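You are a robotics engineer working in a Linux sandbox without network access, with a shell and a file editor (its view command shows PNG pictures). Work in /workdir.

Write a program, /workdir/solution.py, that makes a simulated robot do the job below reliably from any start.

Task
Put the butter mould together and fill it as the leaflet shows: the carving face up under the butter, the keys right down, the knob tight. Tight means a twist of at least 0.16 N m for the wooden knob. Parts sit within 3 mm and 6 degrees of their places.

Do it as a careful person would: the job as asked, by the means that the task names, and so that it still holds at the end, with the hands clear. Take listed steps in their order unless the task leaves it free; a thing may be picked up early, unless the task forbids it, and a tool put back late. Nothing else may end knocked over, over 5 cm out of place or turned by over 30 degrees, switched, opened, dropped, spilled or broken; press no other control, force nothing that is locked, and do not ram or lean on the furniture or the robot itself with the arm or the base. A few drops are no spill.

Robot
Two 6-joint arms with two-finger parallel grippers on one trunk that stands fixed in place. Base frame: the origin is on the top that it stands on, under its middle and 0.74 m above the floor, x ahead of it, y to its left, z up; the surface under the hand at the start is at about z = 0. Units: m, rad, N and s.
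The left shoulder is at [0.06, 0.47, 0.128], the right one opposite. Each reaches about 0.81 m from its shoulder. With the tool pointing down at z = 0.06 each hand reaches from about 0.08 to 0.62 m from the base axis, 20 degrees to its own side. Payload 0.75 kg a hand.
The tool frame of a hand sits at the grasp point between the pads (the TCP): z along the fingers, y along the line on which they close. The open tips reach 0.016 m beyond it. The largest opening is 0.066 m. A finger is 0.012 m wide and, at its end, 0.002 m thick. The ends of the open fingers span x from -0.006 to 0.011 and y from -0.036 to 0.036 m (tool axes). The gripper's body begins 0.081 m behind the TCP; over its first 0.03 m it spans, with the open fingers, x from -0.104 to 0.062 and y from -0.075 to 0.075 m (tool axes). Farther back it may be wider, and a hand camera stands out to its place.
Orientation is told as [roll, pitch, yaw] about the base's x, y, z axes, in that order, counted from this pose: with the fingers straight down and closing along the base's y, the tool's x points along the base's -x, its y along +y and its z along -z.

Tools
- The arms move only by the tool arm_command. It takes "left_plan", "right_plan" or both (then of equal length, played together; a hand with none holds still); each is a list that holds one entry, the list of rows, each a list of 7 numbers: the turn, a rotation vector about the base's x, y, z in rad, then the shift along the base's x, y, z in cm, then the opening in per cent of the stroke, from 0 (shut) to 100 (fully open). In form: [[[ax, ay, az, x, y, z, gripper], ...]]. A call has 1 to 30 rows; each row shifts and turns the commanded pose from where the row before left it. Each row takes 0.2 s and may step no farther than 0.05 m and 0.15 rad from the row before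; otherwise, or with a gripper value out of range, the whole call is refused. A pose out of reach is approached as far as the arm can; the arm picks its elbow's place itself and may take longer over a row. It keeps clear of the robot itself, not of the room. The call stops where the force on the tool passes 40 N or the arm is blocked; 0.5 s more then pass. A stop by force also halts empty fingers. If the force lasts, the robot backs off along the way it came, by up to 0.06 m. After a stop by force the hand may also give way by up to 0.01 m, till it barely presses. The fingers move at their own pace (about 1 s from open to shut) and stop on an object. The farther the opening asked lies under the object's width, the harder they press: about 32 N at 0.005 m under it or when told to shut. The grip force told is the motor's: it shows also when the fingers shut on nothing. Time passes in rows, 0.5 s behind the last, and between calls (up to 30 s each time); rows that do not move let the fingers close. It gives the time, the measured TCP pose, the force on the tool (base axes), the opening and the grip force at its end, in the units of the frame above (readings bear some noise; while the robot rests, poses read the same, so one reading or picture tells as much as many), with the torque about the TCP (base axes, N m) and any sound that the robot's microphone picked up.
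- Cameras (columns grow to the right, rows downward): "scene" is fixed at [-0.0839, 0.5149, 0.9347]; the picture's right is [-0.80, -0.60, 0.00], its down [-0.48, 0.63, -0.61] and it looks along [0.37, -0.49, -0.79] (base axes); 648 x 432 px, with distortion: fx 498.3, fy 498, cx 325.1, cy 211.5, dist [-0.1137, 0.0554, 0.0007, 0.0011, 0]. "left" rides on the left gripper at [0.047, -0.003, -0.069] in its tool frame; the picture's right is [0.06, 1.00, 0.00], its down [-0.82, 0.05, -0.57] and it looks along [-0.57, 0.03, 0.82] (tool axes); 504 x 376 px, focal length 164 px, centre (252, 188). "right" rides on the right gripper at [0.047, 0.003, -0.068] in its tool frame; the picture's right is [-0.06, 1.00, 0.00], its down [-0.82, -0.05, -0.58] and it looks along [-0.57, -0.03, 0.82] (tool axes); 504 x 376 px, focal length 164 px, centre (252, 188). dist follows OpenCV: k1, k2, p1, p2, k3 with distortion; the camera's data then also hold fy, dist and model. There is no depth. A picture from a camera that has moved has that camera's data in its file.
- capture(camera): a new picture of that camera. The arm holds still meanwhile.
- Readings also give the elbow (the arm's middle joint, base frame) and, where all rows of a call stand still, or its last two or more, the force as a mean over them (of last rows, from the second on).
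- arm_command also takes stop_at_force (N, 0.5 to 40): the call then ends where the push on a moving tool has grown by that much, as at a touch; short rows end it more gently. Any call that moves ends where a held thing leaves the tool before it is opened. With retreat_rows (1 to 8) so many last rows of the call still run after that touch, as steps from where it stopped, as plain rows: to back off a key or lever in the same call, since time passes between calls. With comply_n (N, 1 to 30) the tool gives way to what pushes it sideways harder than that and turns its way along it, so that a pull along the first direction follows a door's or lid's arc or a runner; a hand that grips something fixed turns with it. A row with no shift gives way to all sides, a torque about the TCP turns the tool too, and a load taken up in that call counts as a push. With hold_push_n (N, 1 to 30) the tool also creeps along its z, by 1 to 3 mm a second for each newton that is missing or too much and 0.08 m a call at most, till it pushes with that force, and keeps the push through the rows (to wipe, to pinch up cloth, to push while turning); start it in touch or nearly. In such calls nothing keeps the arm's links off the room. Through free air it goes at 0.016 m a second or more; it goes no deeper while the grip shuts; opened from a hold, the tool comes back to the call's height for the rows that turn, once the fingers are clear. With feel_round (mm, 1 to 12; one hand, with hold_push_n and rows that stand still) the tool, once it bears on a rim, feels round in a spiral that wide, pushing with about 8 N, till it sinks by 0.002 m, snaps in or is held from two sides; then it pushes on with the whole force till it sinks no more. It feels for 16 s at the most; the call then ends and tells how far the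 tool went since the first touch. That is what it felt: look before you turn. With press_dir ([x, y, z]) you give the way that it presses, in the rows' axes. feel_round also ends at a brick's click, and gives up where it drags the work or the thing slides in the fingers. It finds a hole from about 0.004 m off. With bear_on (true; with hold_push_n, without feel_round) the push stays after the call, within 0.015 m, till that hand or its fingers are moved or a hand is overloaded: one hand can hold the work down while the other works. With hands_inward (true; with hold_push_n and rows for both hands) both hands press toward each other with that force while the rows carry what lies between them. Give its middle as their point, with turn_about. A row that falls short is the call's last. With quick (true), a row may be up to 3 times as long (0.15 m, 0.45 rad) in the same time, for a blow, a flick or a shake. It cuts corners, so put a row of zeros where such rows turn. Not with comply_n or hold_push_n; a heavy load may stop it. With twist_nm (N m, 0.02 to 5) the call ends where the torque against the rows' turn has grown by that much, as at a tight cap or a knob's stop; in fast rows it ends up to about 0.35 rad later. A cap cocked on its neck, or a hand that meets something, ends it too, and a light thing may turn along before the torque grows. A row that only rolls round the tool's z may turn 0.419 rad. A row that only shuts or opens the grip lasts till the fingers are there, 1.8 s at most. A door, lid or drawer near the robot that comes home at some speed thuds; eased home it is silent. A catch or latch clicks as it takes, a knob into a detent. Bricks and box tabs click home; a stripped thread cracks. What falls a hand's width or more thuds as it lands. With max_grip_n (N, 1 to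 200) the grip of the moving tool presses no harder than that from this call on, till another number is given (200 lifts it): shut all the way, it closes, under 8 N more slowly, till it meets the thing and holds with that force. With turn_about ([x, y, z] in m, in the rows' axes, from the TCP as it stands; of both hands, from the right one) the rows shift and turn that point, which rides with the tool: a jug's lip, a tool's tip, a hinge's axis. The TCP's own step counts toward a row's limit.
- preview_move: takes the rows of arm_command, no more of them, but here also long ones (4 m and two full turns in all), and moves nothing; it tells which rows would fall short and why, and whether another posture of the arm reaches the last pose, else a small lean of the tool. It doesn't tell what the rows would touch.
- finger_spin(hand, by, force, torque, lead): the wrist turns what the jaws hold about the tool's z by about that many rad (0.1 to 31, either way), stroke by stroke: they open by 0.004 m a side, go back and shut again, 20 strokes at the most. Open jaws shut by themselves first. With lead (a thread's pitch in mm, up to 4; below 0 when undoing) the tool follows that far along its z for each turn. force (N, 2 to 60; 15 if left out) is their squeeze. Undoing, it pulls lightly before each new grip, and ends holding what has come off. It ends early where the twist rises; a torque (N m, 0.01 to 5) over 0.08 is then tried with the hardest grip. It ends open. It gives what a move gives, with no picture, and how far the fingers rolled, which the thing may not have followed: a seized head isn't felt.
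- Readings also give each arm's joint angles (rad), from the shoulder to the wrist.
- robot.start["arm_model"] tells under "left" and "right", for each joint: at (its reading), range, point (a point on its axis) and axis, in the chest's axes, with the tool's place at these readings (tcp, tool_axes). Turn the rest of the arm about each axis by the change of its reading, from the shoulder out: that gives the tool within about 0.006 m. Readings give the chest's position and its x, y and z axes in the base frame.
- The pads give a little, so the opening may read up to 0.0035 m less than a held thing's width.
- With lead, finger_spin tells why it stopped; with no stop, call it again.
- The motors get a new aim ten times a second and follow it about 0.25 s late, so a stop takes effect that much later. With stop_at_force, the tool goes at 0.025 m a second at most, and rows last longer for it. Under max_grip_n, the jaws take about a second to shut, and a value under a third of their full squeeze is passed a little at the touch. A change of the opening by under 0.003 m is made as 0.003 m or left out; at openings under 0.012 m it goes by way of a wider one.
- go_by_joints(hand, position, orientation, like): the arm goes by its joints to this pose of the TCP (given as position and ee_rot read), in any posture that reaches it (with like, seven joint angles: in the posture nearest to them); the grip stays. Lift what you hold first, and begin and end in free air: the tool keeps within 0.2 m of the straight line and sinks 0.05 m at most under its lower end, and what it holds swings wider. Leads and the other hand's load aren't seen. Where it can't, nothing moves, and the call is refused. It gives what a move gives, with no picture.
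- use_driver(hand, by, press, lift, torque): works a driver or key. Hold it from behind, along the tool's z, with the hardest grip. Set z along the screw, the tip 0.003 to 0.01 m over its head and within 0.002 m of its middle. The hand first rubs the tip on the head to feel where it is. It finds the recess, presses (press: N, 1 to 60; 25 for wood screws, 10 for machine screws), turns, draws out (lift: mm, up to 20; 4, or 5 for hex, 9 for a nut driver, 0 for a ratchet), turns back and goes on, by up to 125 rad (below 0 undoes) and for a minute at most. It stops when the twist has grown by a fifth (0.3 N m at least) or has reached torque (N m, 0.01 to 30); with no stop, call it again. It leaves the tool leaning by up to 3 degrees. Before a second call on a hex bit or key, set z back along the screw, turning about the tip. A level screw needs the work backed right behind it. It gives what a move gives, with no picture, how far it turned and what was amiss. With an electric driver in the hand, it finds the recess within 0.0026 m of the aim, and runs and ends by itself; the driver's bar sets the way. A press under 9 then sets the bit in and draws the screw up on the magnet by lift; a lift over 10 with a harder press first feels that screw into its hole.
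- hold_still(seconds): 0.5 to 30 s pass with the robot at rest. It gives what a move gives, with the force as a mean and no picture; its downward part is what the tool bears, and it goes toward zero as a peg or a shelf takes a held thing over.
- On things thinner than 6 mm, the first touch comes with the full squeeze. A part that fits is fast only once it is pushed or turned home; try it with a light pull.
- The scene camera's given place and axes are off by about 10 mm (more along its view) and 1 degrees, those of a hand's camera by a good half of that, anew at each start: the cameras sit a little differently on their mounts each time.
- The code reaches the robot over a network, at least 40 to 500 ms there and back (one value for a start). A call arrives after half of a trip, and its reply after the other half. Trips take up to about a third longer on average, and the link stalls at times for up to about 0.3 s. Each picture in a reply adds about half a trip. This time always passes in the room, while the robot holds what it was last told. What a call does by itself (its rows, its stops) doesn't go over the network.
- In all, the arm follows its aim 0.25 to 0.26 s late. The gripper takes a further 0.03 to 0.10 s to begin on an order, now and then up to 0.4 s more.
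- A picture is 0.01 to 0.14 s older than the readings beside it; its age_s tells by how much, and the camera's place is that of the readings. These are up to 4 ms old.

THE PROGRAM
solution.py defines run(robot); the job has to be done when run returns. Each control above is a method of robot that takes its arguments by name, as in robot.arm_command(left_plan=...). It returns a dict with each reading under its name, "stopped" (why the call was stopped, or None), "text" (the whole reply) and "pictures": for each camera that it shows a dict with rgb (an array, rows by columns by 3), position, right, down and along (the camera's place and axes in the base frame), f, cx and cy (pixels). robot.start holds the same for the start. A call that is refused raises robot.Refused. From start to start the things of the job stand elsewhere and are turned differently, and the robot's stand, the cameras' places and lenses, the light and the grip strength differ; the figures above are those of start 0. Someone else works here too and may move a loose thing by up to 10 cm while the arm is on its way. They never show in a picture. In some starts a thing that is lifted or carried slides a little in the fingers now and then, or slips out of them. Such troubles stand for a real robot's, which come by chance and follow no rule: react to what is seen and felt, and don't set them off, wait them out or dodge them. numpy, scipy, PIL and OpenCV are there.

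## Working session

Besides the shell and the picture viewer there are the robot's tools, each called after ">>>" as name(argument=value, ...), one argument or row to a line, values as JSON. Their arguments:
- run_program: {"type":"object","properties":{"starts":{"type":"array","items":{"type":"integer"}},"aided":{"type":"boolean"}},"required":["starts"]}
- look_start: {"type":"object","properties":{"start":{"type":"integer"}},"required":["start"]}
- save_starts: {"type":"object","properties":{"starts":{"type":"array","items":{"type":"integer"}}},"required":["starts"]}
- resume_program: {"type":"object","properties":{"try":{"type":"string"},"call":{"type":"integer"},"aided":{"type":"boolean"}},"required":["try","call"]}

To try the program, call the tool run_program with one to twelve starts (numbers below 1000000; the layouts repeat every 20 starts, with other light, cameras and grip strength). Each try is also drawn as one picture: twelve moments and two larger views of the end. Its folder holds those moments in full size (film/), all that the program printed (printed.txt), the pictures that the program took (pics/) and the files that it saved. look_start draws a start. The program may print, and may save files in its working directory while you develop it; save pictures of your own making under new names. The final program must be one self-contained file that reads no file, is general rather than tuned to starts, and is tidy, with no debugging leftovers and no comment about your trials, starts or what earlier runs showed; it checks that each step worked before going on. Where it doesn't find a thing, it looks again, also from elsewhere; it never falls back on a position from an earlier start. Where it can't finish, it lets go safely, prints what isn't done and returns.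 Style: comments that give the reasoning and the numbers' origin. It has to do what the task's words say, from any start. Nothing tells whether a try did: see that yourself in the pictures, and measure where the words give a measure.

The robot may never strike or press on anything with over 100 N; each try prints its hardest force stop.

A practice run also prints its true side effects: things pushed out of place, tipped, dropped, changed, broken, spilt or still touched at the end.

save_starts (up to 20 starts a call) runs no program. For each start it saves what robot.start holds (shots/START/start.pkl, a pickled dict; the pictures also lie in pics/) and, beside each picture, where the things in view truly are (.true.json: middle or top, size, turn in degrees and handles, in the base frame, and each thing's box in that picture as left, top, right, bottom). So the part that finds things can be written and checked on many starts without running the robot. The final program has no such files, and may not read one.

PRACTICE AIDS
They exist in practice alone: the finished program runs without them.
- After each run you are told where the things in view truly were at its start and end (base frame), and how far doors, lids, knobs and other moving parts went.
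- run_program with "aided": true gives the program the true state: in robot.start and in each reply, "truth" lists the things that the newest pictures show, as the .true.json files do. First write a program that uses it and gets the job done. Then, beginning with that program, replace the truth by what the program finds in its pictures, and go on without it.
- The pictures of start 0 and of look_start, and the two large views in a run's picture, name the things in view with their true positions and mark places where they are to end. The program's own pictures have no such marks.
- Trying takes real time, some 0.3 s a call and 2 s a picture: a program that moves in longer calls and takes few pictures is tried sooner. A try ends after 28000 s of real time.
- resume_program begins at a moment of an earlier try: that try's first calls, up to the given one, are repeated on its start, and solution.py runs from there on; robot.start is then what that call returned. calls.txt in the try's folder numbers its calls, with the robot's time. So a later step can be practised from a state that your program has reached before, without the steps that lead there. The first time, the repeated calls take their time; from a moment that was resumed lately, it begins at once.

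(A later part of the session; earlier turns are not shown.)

```bash
cd /workdir && cat dev/g_bench.py
```

```text
# ---------------------------------------------------------------- where everything is

STANDING = spread([4, 4, 0.01], [0.01, 0.01, 3])  # a thing that stands flat at a known height
LYING = spread([5, 5, 3], [1.5, 1.5, 5])  # a loose thing, which may also rest on a tray's edge
# How far the parts of the mould may be from their seats.
SEATED = spread([0.5, 0.5, 0.2], [1, 0.7, 1])
PLAY = {BUTTER: spread([1.5, 1.5, 0.5], [0.5, 0.5, 2]), PRESSER: spread([0.6, 0.6, 0.5], [0.5, 0.5, 1]),
        KNOB: spread([1, 1, 2], [0.3, 0.3, 0.01])}
MATCH = 0.5  # right fits have a support of 0.6 to 0.9, wrong ones under 0.4
TRAY_TOP, PLINTH_TOP = 10 * MM, 22 * MM
# From these places a hand sees the plinth (the first two) and all of its own tray: how far ahead of
# the plinth and to the hand's own side of it, how high, and the tool's yaw and lean toward the middle.
OUTLOOKS = [(-0.02, 0.09, 0.21, 0, 20), (0, 0.10, 0.19, -90, 10), (0.025, 0.28, 0.19, -90, 0),
            (-0.065, 0.25, 0.20, 0, 0), (0.055, 0.23, 0.19, 0, 5), (0, 0.19, 0.19, 90, 10),
            (0.065, 0.42, 0.19, 0, 0), (0.025, 0.46, 0.19, -90, 0), (-0.065, 0.44, 0.20, 0, 0)]
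MIDDLE = np.array([0.33, 0, 0])  # of the space that both arms reach


def place(x, y, z, yaw=0.0):
    """A pose in the plinth's frame: mm from the middle of its top."""
    return pose(np.array([x, y, z]) * MM + PLINTH_TOP * Z, yaw=yaw)


def accord(views, bodies, hiding):
    """Like support, but where little is to be seen, nothing speaks against the bodies."""
    sure = matches(views, bodies, hiding)
    return float((sure.sum() + 0.7 * 20) / (len(sure) + 20))


class Bench:
    """The things on the table, and the hands whose cameras keep track of them."""

    def __init__(self, robot):
        self.left, self.right = self.hands = Hand(robot, "left"), Hand(robot, "right")
        self.hand = self.left  # the one at work
        self.bodies, self.lost = [], []  # the things whose places are known, and the others
        self.surveys, self.mapped = 0, False

    def add(self, shape, T, name):
        self.bodies.append(Body(shape, T, name))
        return self.bodies[-1]

    def lose(self, body):
        body.ride(None)
        body.seat = None
        self.bodies.remove(body)
        self.lost.append(body)

    def others(self, *bodies):
        return [b for b in self.bodies if b not in bodies]

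    def seated(self, *shapes):
        return [b for b in self.bodies if b.seat is not None and (b.shape in shapes or not shapes)]

    def on_plinth(self, body):
        return inv(self.plinth.T) @ body.T

    # ------------------------------------------------------------ getting about

    @property
    def ceiling(self):
        """How high things swing over the table: 25 mm above all that stands there."""
        tops = [b.corners[:, 2].max() for b in self.bodies if b.carrier not in self.hands]
        return max(tops + [0.085]) + 0.025

    def park(self, hand):
        if not hand.parked:
            self.hand = hand
            hand.travel(pose([0.26, hand.sign * 0.47, 0.22], DOWN), self.ceiling)
            hand.parked = True

    def use(self, hand):
        """One arm works at a time, while the other waits out of its way."""
        self.park(self.right if hand is self.left else self.left)
        self.hand = hand

    def overlook(self, hand, point, distance, yaw=0.0):
        """Points the open hand down at the point, leaning no more than its reach needs. Tells if it can."""
        axis = np.cross(unit((point - hand.chain.point[0]) * [1, 1, 0]), Z)
        for lean in range(0, 50, 5):
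            R = rot(axis * lean * DEG) @ rot(Z * yaw) @ DOWN
            T = pose(point - distance * R[:, 2], R)
            q = hand.solve(T)
            if q is not None and q[2] > 0.7 and self.room(hand, T, STROKE, [self.leaflet, TRUNK]) > 0.01:
                self.use(hand)
                hand.opening = STROKE
                hand.travel(T, self.ceiling, sink=False)
                return True
        return False

    @staticmethod
    def room(hand, T, opening, bodies):
        """How far the gripper at T stays from the table and these bodies."""
        gripper = [*hand.fingers(T, opening), Body(PALM, T)]
        return min(min(a.corners[:, 2].min(), *[clearance(a, b) for b in bodies]) for a in gripper)

    def glance(self, hand, centre, outlook):
        ahead, aside, height, yaw, lean = outlook
        R = rot(X * -hand.sign * lean * DEG) @ rot(Z * hand.sign * yaw * DEG) @ DOWN
        self.use(hand)
        hand.opening = STROKE
        hand.travel(pose([centre[0] + ahead, centre[1] + hand.sign * aside, height], R), self.ceiling)
        return hand.capture()

    # ------------------------------------------------------------ mapping the table

    def register(self, hand, view, unsure=(), start=None):
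        """Finds the view's true pose from the things that it shows, and lets the hand learn from it."""
        known = self.others(*unsure, hand.load)
        expected = hand.expect(view)[1]
        told, sigma = view.T, np.sqrt(np.diag(expected))
        reach = min(3 + 2.5 * view.f * (sigma[3:].max() + sigma[:3].max() / 0.2), 24)
        if start is None:
            guesses = scatter(told, expected, 5 * (reach > 12))
            view.score, doubt = best_fit(view, expected, [view], known, reach, unsure, guesses)
        else:
            doubt = fit([view], known, {view: expected}, 4, unsure, {view: start})[view]
            view.score = support([view], known, unsure)
        if view.score < MATCH:
            view.T = told
            return False
        hand.learn(view, doubt)
        return True

    def find(self, shape, views, centre, radius, yaws, rests, doubt=LYING):
        """The best match for a shape that runs into no known thing: its support and its pose."""
        best = 0.0, pose(centre)
        for rest in rests:
            for T in likely_poses(shape, views, centre, radius, rest, yaws, 3, self.bodies):
                body = Body(shape, T)
                fit(views, [body], {body: doubt}, 5, self.bodies)
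                if all(clearance(body, other) > -4 * MM for other in self.bodies):
                    best = max(best, (support(views, [body], self.bodies), body.T), key=lambda t: t[0])
            if best[0] > 0.7:
                break
        return best

    def locate(self, body, views, centre, radius):
        """Takes a lost part back among the known things if these views show it."""
        views = [v for v in views if v.score >= MATCH]
        if views:
            yaws = [0.0] if body.shape is KNOB else np.arange(-90, 90, 4) * DEG
            rests = [pose(z * Z) for z in (TRAY_TOP, 0, PLINTH_TOP)]
            body.score, T = self.find(body.shape, views, centre, radius, yaws, rests)
            if body.score >= MATCH:
                body.T = T
                self.lost.remove(body)
                self.bodies.append(body)
        return body in self.bodies

    def spot_plinth(self, hand, view):
        """First fixes, made while the camera may lean 6 degrees more than told; the best comes first.

        Each has its support, the plinth's pose, the view, and the view's pose in the plinth's frame.
        """
        expected = hand.expect(view)[1]
        told, fixes, yaws = view.T, [], np.arange(-15, 16, 3) * DEG
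        for roll, pitch in np.ndindex(3, 3):
            view.T = leaning = nudged(told, np.array([0, 0, 0, roll - 1, pitch - 1, 0]) * 4 * DEG)
            body = Body(PLINTH, likely_poses(PLINTH, [view], MIDDLE, 0.2, pose(), yaws, 1)[0])
            view.T = told
            fit([view], [body], {view: expected, body: STANDING * 10 ** 2}, 12, guess={view: leaning})
            seen_from = inv(body.T) @ view.T
            if all(norm(gap(seen_from, other[3])[:3]) > 3 * MM for other in fixes):
                fixes.append((support([view], [body], few=60), body.T, view, seen_from))
        return sorted(fixes, key=lambda fix: -fix[0])

    def calibrate(self, hand, views, fixes):
        """Lets the hand learn from the fix that suits all views best: one may take a tray for the plinth."""
        before, tries = (hand.errors, hand.doubt), []
        for _, _, first, seen_from in fixes:
            hand.errors, hand.doubt = before[0], before[1].copy()
            self.register(hand, first, start=self.plinth.T @ seen_from)
            for view in views:
                self.register(hand, view)
            tries.append((support(views, self.bodies), hand.errors, hand.doubt))
        hand.errors, hand.doubt = max(tries, key=lambda t: t[0])[1:]

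    def survey(self):
        """Finds the plinth roughly, then has each hand look over its half of the table."""
        self.bodies, self.lost = [], []
        aside = [0, 0.03, -0.03][self.surveys % 3] * (X + Y)  # a new survey looks from elsewhere
        self.surveys += 1
        for hand in self.hands:
            hand.forget()
            hand.sync()
            self.park(hand)
        for first, outlook in itertools.product(self.hands, OUTLOOKS[:3]):
            score, T = self.spot_plinth(first, self.glance(first, MIDDLE + aside, outlook))[0][:2]
            if score > 0.57:
                break
        else:
            raise Trouble("the plinth was not found")
        self.map_table({hand: [self.glance(hand, T[:3, 3] + aside / 2, outlook) for outlook in OUTLOOKS]
                        for hand in sorted(self.hands, key=lambda h: h is not first)})

    def map_table(self, views):
        fixes = {}
        for hand in self.hands:
            hand.find_mount(views[hand])
            for view in views[hand]:
                hand.mask(view)
            fixes[hand] = [fix for view in views[hand][:3] for fix in self.spot_plinth(hand, view)[:2]]
        first_doubt = {hand: hand.doubt.copy() for hand in self.hands}
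        best = max(fixes[self.left] + fixes[self.right], key=lambda fix: fix[0])
        self.plinth = self.add(PLINTH, best[1], "plinth")
        for hand in self.hands:
            self.calibrate(hand, views[hand][:5], fixes[hand])
        trays = {}
        for hand, shape in zip(self.hands, (MOULD_TRAY, BUTTER_TRAY)):
            good = [v for v in views[hand][:5] if self.register(hand, v)]
            yaws = yaw_of(self.plinth.T) + np.arange(-10, 11) * DEG
            score, T = self.find(shape, good, apply(self.plinth.T, hand.sign * 0.3 * Y), 0.1, yaws, [pose()], STANDING)
            if score < 0.4:
                raise Trouble(f"the {hand.side} tray was not found")
            trays[hand] = self.add(shape, T, "tray")
        for hand, shape, spots in ((self.left, SIDE_BOARD, RAILS), (self.right, KEY, HOLDERS)):
            for spot in spots:
                self.add(shape, trays[hand].T @ pose(np.r_[spot, 10] * MM), NAMES[shape])
        self.adjust(views)
        for hand, shapes in zip(self.hands, ((END_BOARD, END_BOARD, BLOCK), (BUTTER, PRESSER, KNOB))):
            for shape in shapes:
                self.lost.append(Body(shape, trays[hand].T, NAMES[shape]))
                self.locate(self.lost[-1], views[hand], trays[hand].T[:3, 3], 0.26)
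            # The same pictures serve again, so what they have taught must not count twice.
            hand.doubt = first_doubt[hand]
        good = self.adjust(views)
        if len(good) < len(OUTLOOKS) * 1.5:
            raise Trouble("the pictures of the table do not agree")
        for body in self.bodies:
            body.score = support(good, [body], self.others(body))
        self.leaflet = Body(LEAFLET, self.plinth.T @ pose(0.2 * X), "leaflet")
        fit(good, [self.leaflet], {self.leaflet: spread([10, 20, 0.01], [0.01, 0.01, 2])}, 16, self.bodies)
        self.mapped = True

    def adjust(self, views):
        """Fits all views and things together, and returns the views that match."""
        good = [view for hand in self.hands for view in views[hand] if self.register(hand, view)]
        free = {**{v: spread(1, 0.3) for v in good}, **{b: STANDING for b in self.others(self.plinth)}}
        fit(good, self.bodies, free, 4)
        return good

    def search(self, body):
        """Looks for a lost part: round the place where it last was, then all over the table."""
        last = body.T[:3, 3] * [1, 1, 0]
        hands = sorted((h for h in self.hands if not h.load), key=lambda h: norm(last - h.chain.point[0]))
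        views = [self.look(hands[0]) for yaw in (0, -90, 90) if self.overlook(hands[0], last, 0.18, yaw * DEG)]
        if self.locate(body, views, last, 0.13):
            return
        for hand in hands:
            views = [self.glance(hand, self.plinth.T[:3, 3], outlook) for outlook in OUTLOOKS]
            for view in views:
                self.register(hand, view)
            if self.locate(body, views, apply(self.plinth.T, hand.sign * 0.27 * Y), 0.3):
                return
        raise Trouble(f"the {body.name} was not found")

    # ------------------------------------------------------------ keeping track

    def look(self, hand, unsure=()):
        """Takes a picture and updates the poses of the hand and its load; the unsure bodies may have moved."""
        view = hand.capture()
        hand.mask(view, hand.load)
        self.register(hand, view, unsure)
        hand.trust(view)
        if hand.load:
            self.check_hold(hand, view)
            hand.mask(view, hand.load)
        return view

    def check_hold(self, hand, view):
        """Finds how the load lies in the fingers: it may slide down, and a touch makes it pivot."""
        load, mould = hand.load, self.seated()
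        held, tips = load.T, apply(hand.T, TIP)
        axes, pivot = held[:3, :3], tips - held[:3, 3]
        hand.mask(view)
        behind, sure = evidence([view], [self.plinth, *mould], self.others(load, self.plinth, *mould))

        def judge(*scene):
            """The load cannot hide an edge of the mould that the picture shows, nor lie beside the fingers."""
            own, hidden = matches(*scene), sure[load.hides(view.T[:3, 3], behind)]
            return (own.sum() - hidden.sum()) / (len(own) + 10) - (load.depth(tips[None])[0] < -2 * MM)

        def attempt(shift, turn, slides=(), pivots=()):
            guesses = [shifted(held, -z * MM * Z) for z in slides]
            guesses += [pose(tips, rot(axes[:, 0] * a * DEG)) @ pose(-tips) @ held for a in pivots]
            load.T = held
            return best_fit(load, spread(shift, turn, axes, pivot), [view], [load], 6, mould, guesses, judge)[0], load.T

        before = judge([view], [load], mould)
        if load.grounded:
            score, T = attempt([0.4, 0.7, 0.01], [0.01, 0.01, 0.7])
        else:
            score, T = attempt([0.4, 0.15, 2], [2, 0.5, 0.5], (4, 8), (-8, -4, 4, 8))
            if score < load.score - 0.12:
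                score, T = max((score, T), attempt([0.5, 2, 4], [5, 1, 1], (-4, 12, 16), range(-36, 37, 8)),
                               key=lambda t: t[0])
        # What the picture does not show would wander if every fit were taken.
        load.score, load.T = (score, T) if score > before + 0.02 else (before, held)

    def check_loose(self, hand, body, doubt):
        """Looks at a part that lies loose, and gives it up for lost if it is not as it was."""
        view, others = self.look(hand, [body]), self.others(body)
        usual, body.score = body.score, best_fit(body, doubt, [view], [body], 6, others)[0]
        if body.score < min(0.65 * usual, 0.55):
            self.lose(body)
            raise Trouble(f"the {body.name} is not where it was")

    def watch(self, hand):
        """A look at the mould. Its parts have some play, and a push may have slid all of it."""
        parts = self.seated()
        view = self.look(hand)
        mould = [self.plinth, *(b for b in parts if b.shape in (END_BOARD, SIDE_BOARD))]
        rest = self.others(*mould, hand.load)
        before, score = self.plinth.T, accord([view], mould, rest)
        if score < MATCH:
            doubt = STANDING * 2 ** 2
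            if best_fit(self.plinth, doubt, [view], mould, 8, rest, scatter(before, doubt, 12))[0] < score + 0.1:
                self.plinth.T = before
        last = {b: b.T for b in parts}
        for body in parts:
            body.local = body.seat
        free = {view: spread(0.7, 0.2), self.plinth: spread([1, 1, 0.01], [0.01, 0.01, 0.3]),
                **{b: PLAY.get(b.shape, SEATED) for b in parts}}
        fit([view], self.others(hand.load), free, 4, guess=last)
        hand.trust(view)
        self.plinth.score = accord([view], mould, rest)
        if self.plinth.score < 0.35:
            raise Trouble("the mould is not as it was")
        return view

    def inspect(self, hand):
        """Looks at the mould from above, with its length across the picture."""
        if not self.overlook(hand, (self.plinth.T @ place(-5, 0, 80))[:3, 3], 0.06):
            raise Trouble("the mould is out of reach")
        return self.watch(hand)

    def confirm(self, views, body):
        """Checks that a part is in its seat: if it looks doubtful, whether another pose suits better."""
        others, home = self.others(body), self.plinth.T @ body.seat
        body.score = accord(views, [body], others)
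        if body.score > 0.65:
            return
        probe, mould = Body(body.shape, body.T), [b for b in self.seated() if b is not body]
        overlap = {b: min(clearance(body, b), 0) - 2 * MM for b in others}

        def tally(*_):
            """Counts for the whole mould, since the part hides some of it. A third of all points match by chance."""
            if any(clearance(probe, b) < overlap[b] for b in others):
                return -np.inf
            return (matches(views, [probe, *mould], self.others(body, *mould)) - 0.5).sum()

        seated, count = tally(), len(matches(views, [body], others))
        doubt = spread([4, 4, 6], [12, 4, 4], home[:3, :3], home[:3, :3] @ body.shape.centre)
        guesses = [shifted(T, 8 * MM * Z) for T in scatter(home, doubt, 16)]
        gain = best_fit(probe, doubt, views, [probe], 6, others, guesses, tally)[0] - seated
        off = gap(probe.T @ pose(body.shape.centre), home @ pose(body.shape.centre))
        if gain > 0.1 * count + 6 and (norm(off[:3]) > 3 * MM or norm(off[3:]) > 6 * DEG):
            body.T, body.seat, body.score = probe.T, None, support(views, [probe], others)
            raise Trouble(f"the {body.name} is not in its seat")
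        if body.score < 0.4:
            self.lose(body)
            raise Trouble(f"the {body.name} is not to be seen in the mould")
```

```bash
cd /workdir && cat dev/g_job.py
```

```text
# ---------------------------------------------------------------- handling the parts

class Grasp:
    """How a part is taken, across its x: the width there and the fingertips' height on it (mm).

    view gives a cost for the camera's pose in the part's frame; along lists places along the part's y,
    turns the turns (degrees) after which the part looks the same.
    """

    def __init__(self, width, height, opening, view=None, along=(0,), turns=(0, 180), force=200, tip=TIP):
        self.width, self.height, self.opening = width * MM, height * MM, opening * MM
        self.view, self.along, self.turns, self.force, self.tip = view, along, turns, force, tip

    def pose(self, flip, tilt, along=0):
        R = rot(X * tilt) @ rot(Z * flip * np.pi / 2) @ DOWN
        return pose(Y * along * MM + Z * self.height - R @ self.tip, R)


def from_aside(camera):
    """From 55 mm to one side, the camera sees past a part to its foot."""
    return max(55 - abs(camera[1, 3]) / MM, 0) / 10


def with_an_end(camera):
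    """Only an end shows where a side board is along its length; the picture spans 49 degrees up and down."""
    ends = apply(inv(camera), np.array([[0, -90, 62], [0, 90, 62]]) * MM)
    return max(np.arctan2(-ends[:, 1], ends[:, 2]).max() / DEG - 43, 0)


GRASPS = {END_BOARD: Grasp(56, 56, 66, from_aside),
          BLOCK: Grasp(54.6, 4, 66),
          SIDE_BOARD: Grasp(12, 45, 30, with_an_end, along=(-30, -20, -10, 10, 20, 30)),
          KEY: Grasp(19, 59, 36, from_aside, turns=[0]),
          BUTTER: Grasp(52, 26, 66, from_aside, force=4.5),  # it dents from about 7 N on
          PRESSER: Grasp(22, 20, 40, from_aside),
          KNOB: Grasp(36, 22, 52, turns=range(0, 360, 30), tip=TIP * Z)}
TILTS = range(-45, 46, 5)
STANDOFF = 0.06
ORIGIN = np.zeros(3)


def back(T, distance):
    """The tool's pose T, drawn back along the fingers."""
    return T @ pose(-distance * Z)


def lifted(T, height):
    return shifted(T, height * MM * Z)


class Worker(Bench):
    """Takes parts and leads them into their places. Its goals are poses in the plinth's frame.

    The arm is soft, about 1.2 N for each mm by which it is held back, and the plinth slides at 3 to 4 N.
    Its force readings are far coarser than that, so a touch is told by how far the arm lags.
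    """

    def __init__(self, robot):
        super().__init__(robot)
        self.trim = ORIGIN  # makes up for the way the arm misses its aim at present
        self.sources = {}  # where each part was taken from
        self.reviewed = True

    @property
    def held(self):
        return self.on_plinth(self.hand.load)

    # ------------------------------------------------------------ choosing a grasp

    def strain(self, hand, poses, opening, body):
        """A cost for going through these poses of the tool: infinite if one is out of reach or not clear."""
        cost, q = 0.0, None
        for T in poses:
            q = hand.solve(T, q)
            if q is None or min(q[2], q[4]) < 0.25:
                return np.inf
            # A nearly straight elbow makes the arm imprecise, and the wrist should keep off its stops.
            spare = (hand.chain.range[:, 1] - np.abs(q))[[3, 5]].min()
            cost = max(cost, 20 * (0.75 - q[2]), 10 * (0.3 - spare))
        room = min(self.room(hand, T, opening, [*self.others(body), self.leaflet, TRUNK]) for T in poses)
        return cost + max(8 - room / MM, 0) / 3 if room > 0 else np.inf

    def best_route(self, hand, body, G, routes):
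        """The cost of the route that is easiest with the grasp G, and that route."""
        def cost(route):
            poses = [self.plinth.T @ T @ G for T in route]
            return self.strain(hand, [*poses, back(poses[-1], 0.03)], GRASPS[body.shape].width + 8 * MM, body)
        return min(((cost(route), route) for route in routes), key=lambda t: t[0])

    def plan(self, hand, body, routes, tilts=TILTS):
        """The best (cost, turn of the part's own axes, grasp) for taking it along one of the routes."""
        grasp, best, options = GRASPS[body.shape], (np.inf, None, None), []
        for flip, tilt, along in itertools.product((-1, 1), tilts, grasp.along):
            G = grasp.pose(flip, tilt * DEG, along)
            options.append(((tilt / 30) ** 2 + abs(along) / 30 + (grasp.view(G @ hand.mount) if grasp.view else 0), G))
        for cost, G in sorted(options, key=lambda t: t[0]):
            if cost < best[0]:
                cost += self.best_route(hand, body, G, routes)[0]
            for turn in np.array(grasp.turns) * DEG:
                if cost < best[0]:
                    T = body.T @ pose(yaw=turn) @ G
                    here = self.strain(hand, [T, back(T, STANDOFF), lifted(T, 40)], grasp.opening, body)
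                    best = min(best, (cost + here, turn, G), key=lambda t: t[0])
        return best

    # ------------------------------------------------------------ taking

    def fetch(self, shape, routes, hands, tilts=TILTS):
        """Has the first of the hands that can do so take a loose part of this shape. Returns its route."""
        for hand in sorted(hands, key=lambda h: not h.load):
            if not hand.load:
                loose = [b for b in self.bodies if b.shape is shape and b.seat is None and b.carrier not in self.hands]
                # One that lies on the mould is in the way, so it comes first.
                loose = [b for b in loose if b.carrier] or loose
                cost, turn, G, body = min(((*self.plan(hand, b, routes, tilts), b) for b in loose), key=lambda t: t[0])
                if cost < np.inf:
                    body.T = body.T @ pose(yaw=turn)
                    self.pick(hand, body, G)
            if hand.load and hand.load.shape is shape:
                self.use(hand)
                return self.best_route(hand, hand.load, hand.grasp, routes)[1]
        raise Trouble(f"there is no way to take the {NAMES[shape]}")

    def pick(self, hand, body, G):
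        grasp = GRASPS[body.shape]
        self.use(hand)
        hand.opening = grasp.opening
        hand.sync()
        hand.travel(back(body.T @ G, STANDOFF), self.ceiling)
        self.check_loose(hand, body, spread([2, 2, 0.7], [0.5, 0.5, 2]))
        hand.move(back(body.T @ G, 0.025))
        self.check_loose(hand, body, spread([1, 1, 0.5], [0.3, 0.3, 1]))
        hand.move(body.T @ G, pace=0.005)
        if norm(gap(hand.T, body.T @ G)[:3]) > 7 * MM:
            raise Trouble(f"the fingers do not get round the {body.name}")
        self.sources.setdefault(body, body.T)
        hand.take(body, grasp.force)
        # The pads give, so the opening reads up to 3.5 mm less than the width.
        if not -4.5 * MM < hand.width - grasp.width < 2.5 * MM:
            self.lose(hand.hand_off())
            raise Trouble(f"the fingers have not closed well on the {body.name}")
        body.score = 0.75
        self.lift()
        self.look(hand)

    def lift(self):
        """Takes the load out of whatever it stands in."""
        hand, (x, y, z) = self.hand, self.held[:3, 3] / MM
        self.trim, hand.load.grounded = ORIGIN, False
        if hand.load.shape is SIDE_BOARD and abs(x) < 75 and abs(y) < 30 and z < 50:
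            self.bring(shifted(self.held, (np.sign(x) * 80 - x) * MM * X))  # off the tenons
        if hand.load.corners[:, 2].min() < self.ceiling and hand.solve(lifted(hand.T, 35), hand.q) is not None:
            hand.move(lifted(hand.T, 35), pace=0.006)

    # ------------------------------------------------------------ leading in

    def bring(self, *poses, pace=0.004, point=ORIGIN):
        """Moves the load through these poses. Returns by how many mm its point falls short of the last."""
        self.hand.move(*[self.plinth.T @ shifted(T, self.trim) @ self.hand.grasp for T in poses], pace=pace)
        return (apply(poses[-1], point) - apply(self.held, point)) / MM

    def hover(self, where):
        """Carries the load over and comes down to the pose where(), checking on the way."""
        hand, self.trim = self.hand, ORIGIN
        hand.travel(self.plinth.T @ lifted(where(), 20) @ hand.grasp, self.ceiling, sink=False)
        self.watch(hand)
        for height in (20, 0):
            if (self.held - where())[2, 3] / MM > height * 1.7:
                self.bring(lifted(where(), height), pace=0.006)
                self.watch(hand)

    def feed(self, at, way, depths, point=ORIGIN, give=2.2):
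        """Leads the load along way to at(depth), depth by depth, till it lags by give (mm) or rides up."""
        for depth in depths:
            miss = self.bring(at(depth), pace=0.0025, point=point)
            if miss @ way > give or miss[2] < -give - 1:
                break

    def enter(self, at, way, across, point=ORIGIN, needed=2.0):
        """Pecks at an opening till the load's point is seen to have gone in by so many mm.

        at(depth) gives the load's pose that deep in the opening, which it enters along way. Openings
        leave 0.5 to 1 mm to each side, and arm and pictures are each good to about 0.5 mm. So the steps
        of the run-up trim the aim, and later pecks try beside it, along the axes in across.
        """
        spots = sorted(itertools.product(range(-3, 4), repeat=len(across)), key=norm)[:13]
        for spot in [spots[0], *spots]:
            aside = 0.9 * MM * np.dot(spot, across)
            self.bring(shifted(at(-7), aside))
            for depth in (-4.5, -2):
                miss = self.bring(shifted(at(depth), aside), pace=0.0025, point=point)
                if self.hand.load.grounded:  # it is aimed too low on purpose
                    miss[2] = min(miss[2] + 2, 0)
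                self.trim = np.clip(self.trim + 0.6 * miss * MM, -4 * MM, 4 * MM)
            self.feed(lambda d: shifted(at(d), aside), way, (0.5, 3, 5.5), point)
            self.watch(self.hand)
            if (apply(self.held, point) - apply(at(0), point)) @ way > needed * MM:
                self.trim = self.trim + aside
                return
        raise Trouble(f"the {self.hand.load.name} does not go in")

    def settle(self, T, give=2.2):
        """Lowers the load to T, which it must reach, and presses it down by give (mm)."""
        height = (self.held - T)[2, 3] / MM
        depths = np.linspace(-height, give, int(abs(height) / 4) + 3)[1:]
        self.feed(lambda depth: lifted(T, -depth), -Z, depths, give=give)
        self.watch(self.hand)
        if (self.held - T)[2, 3] > 2.5 * MM:
            raise Trouble(f"the {self.hand.load.name} does not go right down")

    # ------------------------------------------------------------ letting go

    def release(self, seat, play=10 * MM):
        hand = self.hand
        hand.move(hand.T)  # so that the arm does not spring on
        body = hand.hand_off(self.plinth)
        body.seat = body.local = seat
        hand.grip(hand.width + play)
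        hand.move(back(hand.T, 0.035))
        self.review([self.watch(hand)], body)

    def review(self, views=(), newest=None):
        """Checks the newest part of the mould, and any other that does not look as it should."""
        hand = max(self.hands, key=lambda h: (not h.load, h is self.hand))
        views = [*views, self.inspect(hand)]
        covered = self.seated(BLOCK) * bool(self.seated(SIDE_BOARD)) + self.seated(BUTTER) * bool(self.seated(PRESSER))
        for body in self.seated():
            if body is newest or (body not in covered and accord(views, [body], self.others(body)) < MATCH):
                self.confirm(views, body)
        self.reviewed = True

    def set_down(self, T):
        """Stands the load at T, off the mould."""
        hand = self.hand
        self.hover(lambda: lifted(T, 8))
        self.feed(lambda depth: lifted(T, -depth), -Z, (-4, 0, 3))
        self.look(hand)
        hand.move(hand.T)
        body = hand.hand_off()
        hand.grip(GRASPS[body.shape].opening)
        hand.move(back(hand.T, 0.045))
        self.check_loose(hand, body, spread([1, 1, 0.5], [0.3, 0.3, 1]))

    def recover(self):
        """Gets the hand clear after a step has failed, and finds out whether it still has its load."""
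        hand, self.reviewed = self.hand, not self.seated()
        if hand.load:
            try:
                hand.grip(0)
            except Trouble:
                self.lose(hand.hand_off())
        if hand.load:
            self.lift()
        else:
            hand.grip(max(hand.width + 10 * MM, hand.opening))
            if apply(hand.T, TIP)[2] < self.ceiling and hand.solve(back(hand.T, 0.035), hand.q) is not None:
                hand.move(back(hand.T, 0.035))
        hand.sync()


# ---------------------------------------------------------------- the leaflet's steps

PITCH = 1.25  # mm, of the stud's thread: the knob sinks 1.05 mm in a stroke of 5.3 rad
WRIST = 2.6  # a stroke goes from this reading of the last joint to its opposite; the stops are at 3.05
RIM = 62  # mm, the mould's height above the plinth


class Job(Worker):
    def __init__(self, robot):
        super().__init__(robot)
        self.steps = [*[(END_BOARD, place(0, end * SLOT_Y, -8), self.set_end_board) for end in (-1, 1)],
                      (BLOCK, place(0, 0, 0), self.lay_block),
                      *[(SIDE_BOARD, place(side * 34, 0, 0), self.slide_side_board) for side in (1, -1)],
                      *[(KEY, place(side * 49.5, end * SLOT_Y, 8, np.arccos(side)), self.drive_key)
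                        for end in (1, -1) for side in (1, -1)],
                      (BUTTER, place(0, 0, 12), self.put_butter),
                      (PRESSER, place(0, 0, 50), self.lay_presser),
                      (KNOB, place(0, 0, 82), self.screw_knob)]

    def due(self):
        return [step for step in self.steps if all(body.seat is not step[1] for body in self.bodies)]

    def advance(self):
        """Does the next thing that is due. Tells whether there was one."""
        if not self.mapped:
            self.survey()
        elif self.lost:
            self.search(self.lost[0])
        elif not self.reviewed:
            self.review()
        elif self.due():
            _, seat, step = self.due()[0]
            step(seat)
        else:
            return False
        return True

    def set_end_board(self, seat):
        self.fetch(END_BOARD, [[lifted(seat, 25), seat]], self.hands)
        self.hover(lambda: lifted(seat, 17))
        self.enter(lambda depth: lifted(seat, 8 - depth), -Z, [X, Y])
        self.settle(seat)
        self.release(seat)

    def lay_block(self, seat):
        """Tilted, the block passes between the end boards with 2 mm to spare at each end."""
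        def tilted(angle, height):
            low = 49.4 * abs(np.sin(angle * DEG))
            return lifted(seat, height + low + 6) @ pose(R=rot(X * angle * DEG)) @ pose(-6 * MM * Z)

        routes = [[tilted(a, 68), tilted(a, 30), tilted(a, 4), tilted(a / 2, 3), seat] for a in (-22, 22)]
        route = self.fetch(BLOCK, routes, self.hands)
        self.hover(lambda: route[0])
        for T in route[1:4]:
            if norm(self.bring(T, pace=0.005)) > 5:
                raise Trouble("the carved block does not pass between the end boards")
            self.watch(self.hand)
        self.bring(lifted(seat, 2.5))
        self.settle(seat)
        self.release(seat)

    def slide_side_board(self, seat):
        """Led in askew, the board takes one tenon first; that end board then yields as it seeks the other.

        It is kept lightly pressed onto the plinth: if it rides 1 mm high, it prises up the end boards.
        """
        side, low = np.sign(seat[0, 3]), -1.5
        way = -side * X
        self.fetch(SIDE_BOARD, [[place(side * 82, 0, 30), place(side * 82, 0, 0), seat]], self.hands)
        hand = self.hand
        camera = seat @ hand.grasp @ hand.mount
        ends = sorted(self.seated(END_BOARD), key=lambda b: abs((b.seat - camera)[1, 3]))
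        mortises = [end.seat[1, 3] * Y for end in ends]

        def facing(lead, depths, height=low):
            """The board's pose so many mm onto each tenon, and in line with the lead one."""
            tips = [apply(self.on_plinth(end), np.array([side * 64, 0, 40]) * MM) + depth * MM * way
                    for end, depth in zip(ends, depths)]
            yaw = -(tips[0] - tips[1])[0] / (mortises[0] - mortises[1])[1]
            return place(*tips[lead][:2] / MM, height, yaw) @ pose(-6 * MM * way - mortises[lead])

        self.hover(lambda: facing(0, (-8, -16), 8))
        self.ground(facing(0, (-8, -16)))
        self.enter(lambda depth: facing(0, (depth, depth - 8)), way, [Y], mortises[0])
        self.enter(lambda depth: facing(1, (7.5 + depth / 3, depth)), way, [Y], mortises[1])
        self.trim = self.trim * X
        for attempt in range(5):
            # In a light grip the board stays level by itself.
            hand.grip(0, max_grip_n=10)
            self.ground(self.held)
            depth = (self.held - seat)[:3, 3] @ way / MM
            depths = np.linspace(depth, 2, int(abs(depth) / 3) + 2)[1:]
            self.feed(lambda d: lifted(shifted(seat, d * MM * way), low), way, depths, give=3)
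            self.watch(hand)
            if (seat - self.held)[:3, 3] @ way < (1 + 0.3 * attempt) * MM:
                return self.release(seat)
            # Let go for a moment, the boards drop back from wherever they have jammed.
            hand.move(hand.T)
            hand.grip(hand.width + 8 * MM)
        raise Trouble("the side board does not slide home")

    def ground(self, T):
        """Presses the load onto the plinth at T: it turns level in the fingers, and its height is known."""
        def flat(T, height):
            return place(*T[:2, 3] / MM, height, yaw_of(T))

        self.bring(flat(T, -4))
        self.hand.load.T, self.hand.load.grounded = self.plinth.T @ flat(self.held, 0), True
        self.watch(self.hand)

    def drive_key(self, seat):
        """The key's flat side goes to the board; its tapered end lets it start 1 mm farther out."""
        self.fetch(KEY, [[lifted(seat, 45) @ pose(5 * MM * X), seat]], self.hands[::-1])
        board = min(self.seated(END_BOARD), key=lambda b: abs((b.seat - seat)[1, 3]))

        def in_slot(depth):
            slot = np.array([np.sign(seat[0, 3]) * 50.5, 0, 50 - depth]) * MM
            return pose(apply(self.on_plinth(board), slot), seat[:3, :3])

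        self.hover(lambda: in_slot(-9) @ pose(4 * MM * X))
        self.enter(in_slot, -Z, [Y])
        self.settle(in_slot(34), give=4)
        self.release(seat)

    def lead_into_mould(self, shape, half, wall, T):
        """Puts one end of a part in, clear of the wall, then moves it up to that wall and lowers the other.

        half is half its length, wall how far out that end is aimed (mm; the wall is at 50), T its goal.
        """
        def tipped(end, y, z, angle):
            return place(0, end * y, z) @ pose(R=rot(-end * angle * DEG * X)) @ pose(-end * half * MM * Y)

        routes = {end: [tipped(end, 44, RIM + 25, 8), tipped(end, 44, RIM - 6, 8), T] for end in (-1, 1)}
        end = 1 if self.fetch(shape, list(routes.values()), self.hands[::-1]) is routes[1] else -1
        self.hover(lambda: tipped(end, 44, RIM + 9, 8))
        self.enter(lambda depth: tipped(end, 44, RIM - depth, 8), -Z, [X], end * half * MM * Y)
        self.bring(tipped(end, wall, RIM - 6, 8), tipped(end, wall, RIM - 8, 0), pace=0.002)
        self.watch(self.hand)
        if apply(self.held, np.outer([-half, half], MM * Y))[:, 2].max() > place(0, 0, RIM - 3)[2, 3]:
            raise Trouble(f"an end of the {NAMES[shape]} has caught on the rim")

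    def put_butter(self, seat):
        """There is no room for the fingers in the mould, so the butter slides down the last 29 mm alone."""
        low = lifted(seat, 29)
        self.lead_into_mould(BUTTER, 48, 50.5, low)
        self.settle(lifted(low, 2))
        self.release(seat, 6 * MM)

    def lay_presser(self, seat):
        self.lead_into_mould(PRESSER, 49, 51.5, seat)
        self.settle(seat)
        self.release(seat)

    def screw_knob(self, seat):
        """The wrist turns the knob, so a hand must stand upright over the stud: the nearer one."""
        hand = max(self.hands, key=lambda h: h.sign * self.plinth.T[1, 3])
        knob, grasp = next(b for b in self.bodies if b.shape is KNOB), GRASPS[KNOB]
        routes = [[lifted(seat, z) @ pose(yaw=yaw * DEG) for z in (28, 8)] for yaw in range(0, 360, 30)]
        G = grasp.pose(1, 0)
        above = self.best_route(hand, knob, G, routes)[1][0]
        first = yaw_of(above) + WRIST - hand.sign * hand.reach(self.plinth.T @ above @ G)[5]
        # The presser has 1 mm of play; a fit beyond that has taken the mould's rim for its edge.
        stud = np.clip(self.on_plinth(self.seated(PRESSER)[0])[:3, 3] * [1, 1, 0], -MM, MM)

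        def on_stud(height, turn=0.0):
            """The knob's pose so many mm above its seat, after this much of a stroke."""
            return lifted(shifted(seat, stud), height - PITCH * turn / (2 * np.pi)) @ pose(yaw=first - turn)

        def around(height, turn=0.0):
            return self.plinth.T @ on_stud(height, turn) @ G

        if knob.seat is None:
            if not hand.load and (knob.carrier in self.hands or self.plan(hand, knob, routes, [0])[0] == np.inf):
                self.hand_over(knob)
            self.fetch(KNOB, routes, [hand], [0])
            # The knob is round, so it may count as turned any way in the fingers.
            knob.local = knob.local @ pose(yaw=-yaw_of(G @ knob.local))
            self.hover(lambda: on_stud(21))
            # It slides 4.5 mm onto the stud before the thread begins.
            self.enter(lambda depth: on_stud(12 - depth), -Z, [X, Y], needed=3.0)
            hand.hand_off(self.plinth)
            knob.seat = knob.local = on_stud(8)
        else:
            self.use(hand)
            hand.opening = grasp.opening
            hand.travel(around(40), self.ceiling)
            self.watch(hand)
            hand.move(around((knob.local - seat)[2, 3] / MM))
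        height = (knob.local - seat)[2, 3] / MM
        for _ in range(12):
            if height > 1.5:
                # A light grip slips at about 0.15 N m, should the knob get to its seat early.
                hand.grip(0, max_grip_n=12)
                turned, tight = 2 * WRIST, False
                hand.move(*[around(height - 0.5, t) for t in np.linspace(0, turned, 5)[1:]], pace=0.014)
            else:
                turned, tight = self.tighten(lambda turn: around(height - 0.5, turn))
            knob.seat = knob.local = seat if tight else on_stud(height, turned)
            hand.grip(grasp.opening)
            if tight:
                hand.move(back(hand.T, 0.035))
                return self.review([self.watch(hand)], knob)
            hand.move(*[around(height - 1, t) for t in np.linspace(turned, 0, 5)[1:]], pace=0.014)
            view = self.watch(hand)
            if accord([view], [knob], self.others(knob)) < 0.4:
                self.confirm([view], knob)
            height = (knob.local - seat)[2, 3] / MM
            hand.move(around(height))
        raise Trouble("the knob does not get tight")

    def tighten(self, at):
        """Turns step by step through the tool's poses at(turn). Returns how far, and whether it is tight.

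        On its seat the knob takes 0.7 N m more for each rad. The reading includes 0.04 N m of friction
        in the wrist and has as much noise, so three readings must show 0.26 N m on average.
        """
        self.hand.grip(0, max_grip_n=30)
        turned, twists = 0.0, [0.0] * 3
        while turned < 2 * WRIST - 0.2:
            turned += 0.2 if twists[-1] < 0.12 else 0.04
            self.hand.move(at(turned), pace=0.005)
            twists.append(self.hand.twist)
            # A weak grip may slip sooner, and a little less is still tight.
            if np.mean(twists[-3:]) > 0.26 or (len(twists) > 15 and np.mean(twists[-15:]) > 0.21):
                return turned, True
        return turned, False

    def hand_over(self, body):
        """Stands a part on the free table in front of the plinth, where both hands can take it upright."""
        spots = [place(-135, y, -22, yaw * DEG) for y in (0, -40, 40) for yaw in range(0, 360, 45)]
        self.set_down(self.fetch(body.shape, [[lifted(T, 40), T] for T in spots], self.hands[::-1])[-1])

    def leave(self):
        """Puts back whatever is still held, and takes both hands away."""
        for hand in sorted(self.hands, key=lambda h: h is not self.hand):
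            if hand.load:
                with contextlib.suppress(Trouble):
                    self.use(hand)
                    self.set_down(inv(self.plinth.T) @ self.sources[hand.load])
            with contextlib.suppress(Trouble):
                self.park(hand)


def run(robot):
    job = Job(robot)
    # Each new try begins with backing off and looking; so many leave room for slips and moved parts.
    for tries in range(20):
        try:
            if tries:
                job.recover()
            while job.advance():
                pass
            break
        except Trouble as trouble:
            print(f"Trouble: {trouble}.")
    else:
        with contextlib.suppress(Trouble):
            job.recover()
    job.leave()
    missing = [NAMES[shape] for shape, _, _ in job.due()]
    print(f"Not done: {', '.join(missing)}." if missing else "The mould is together and filled, and the knob is tight.")
```

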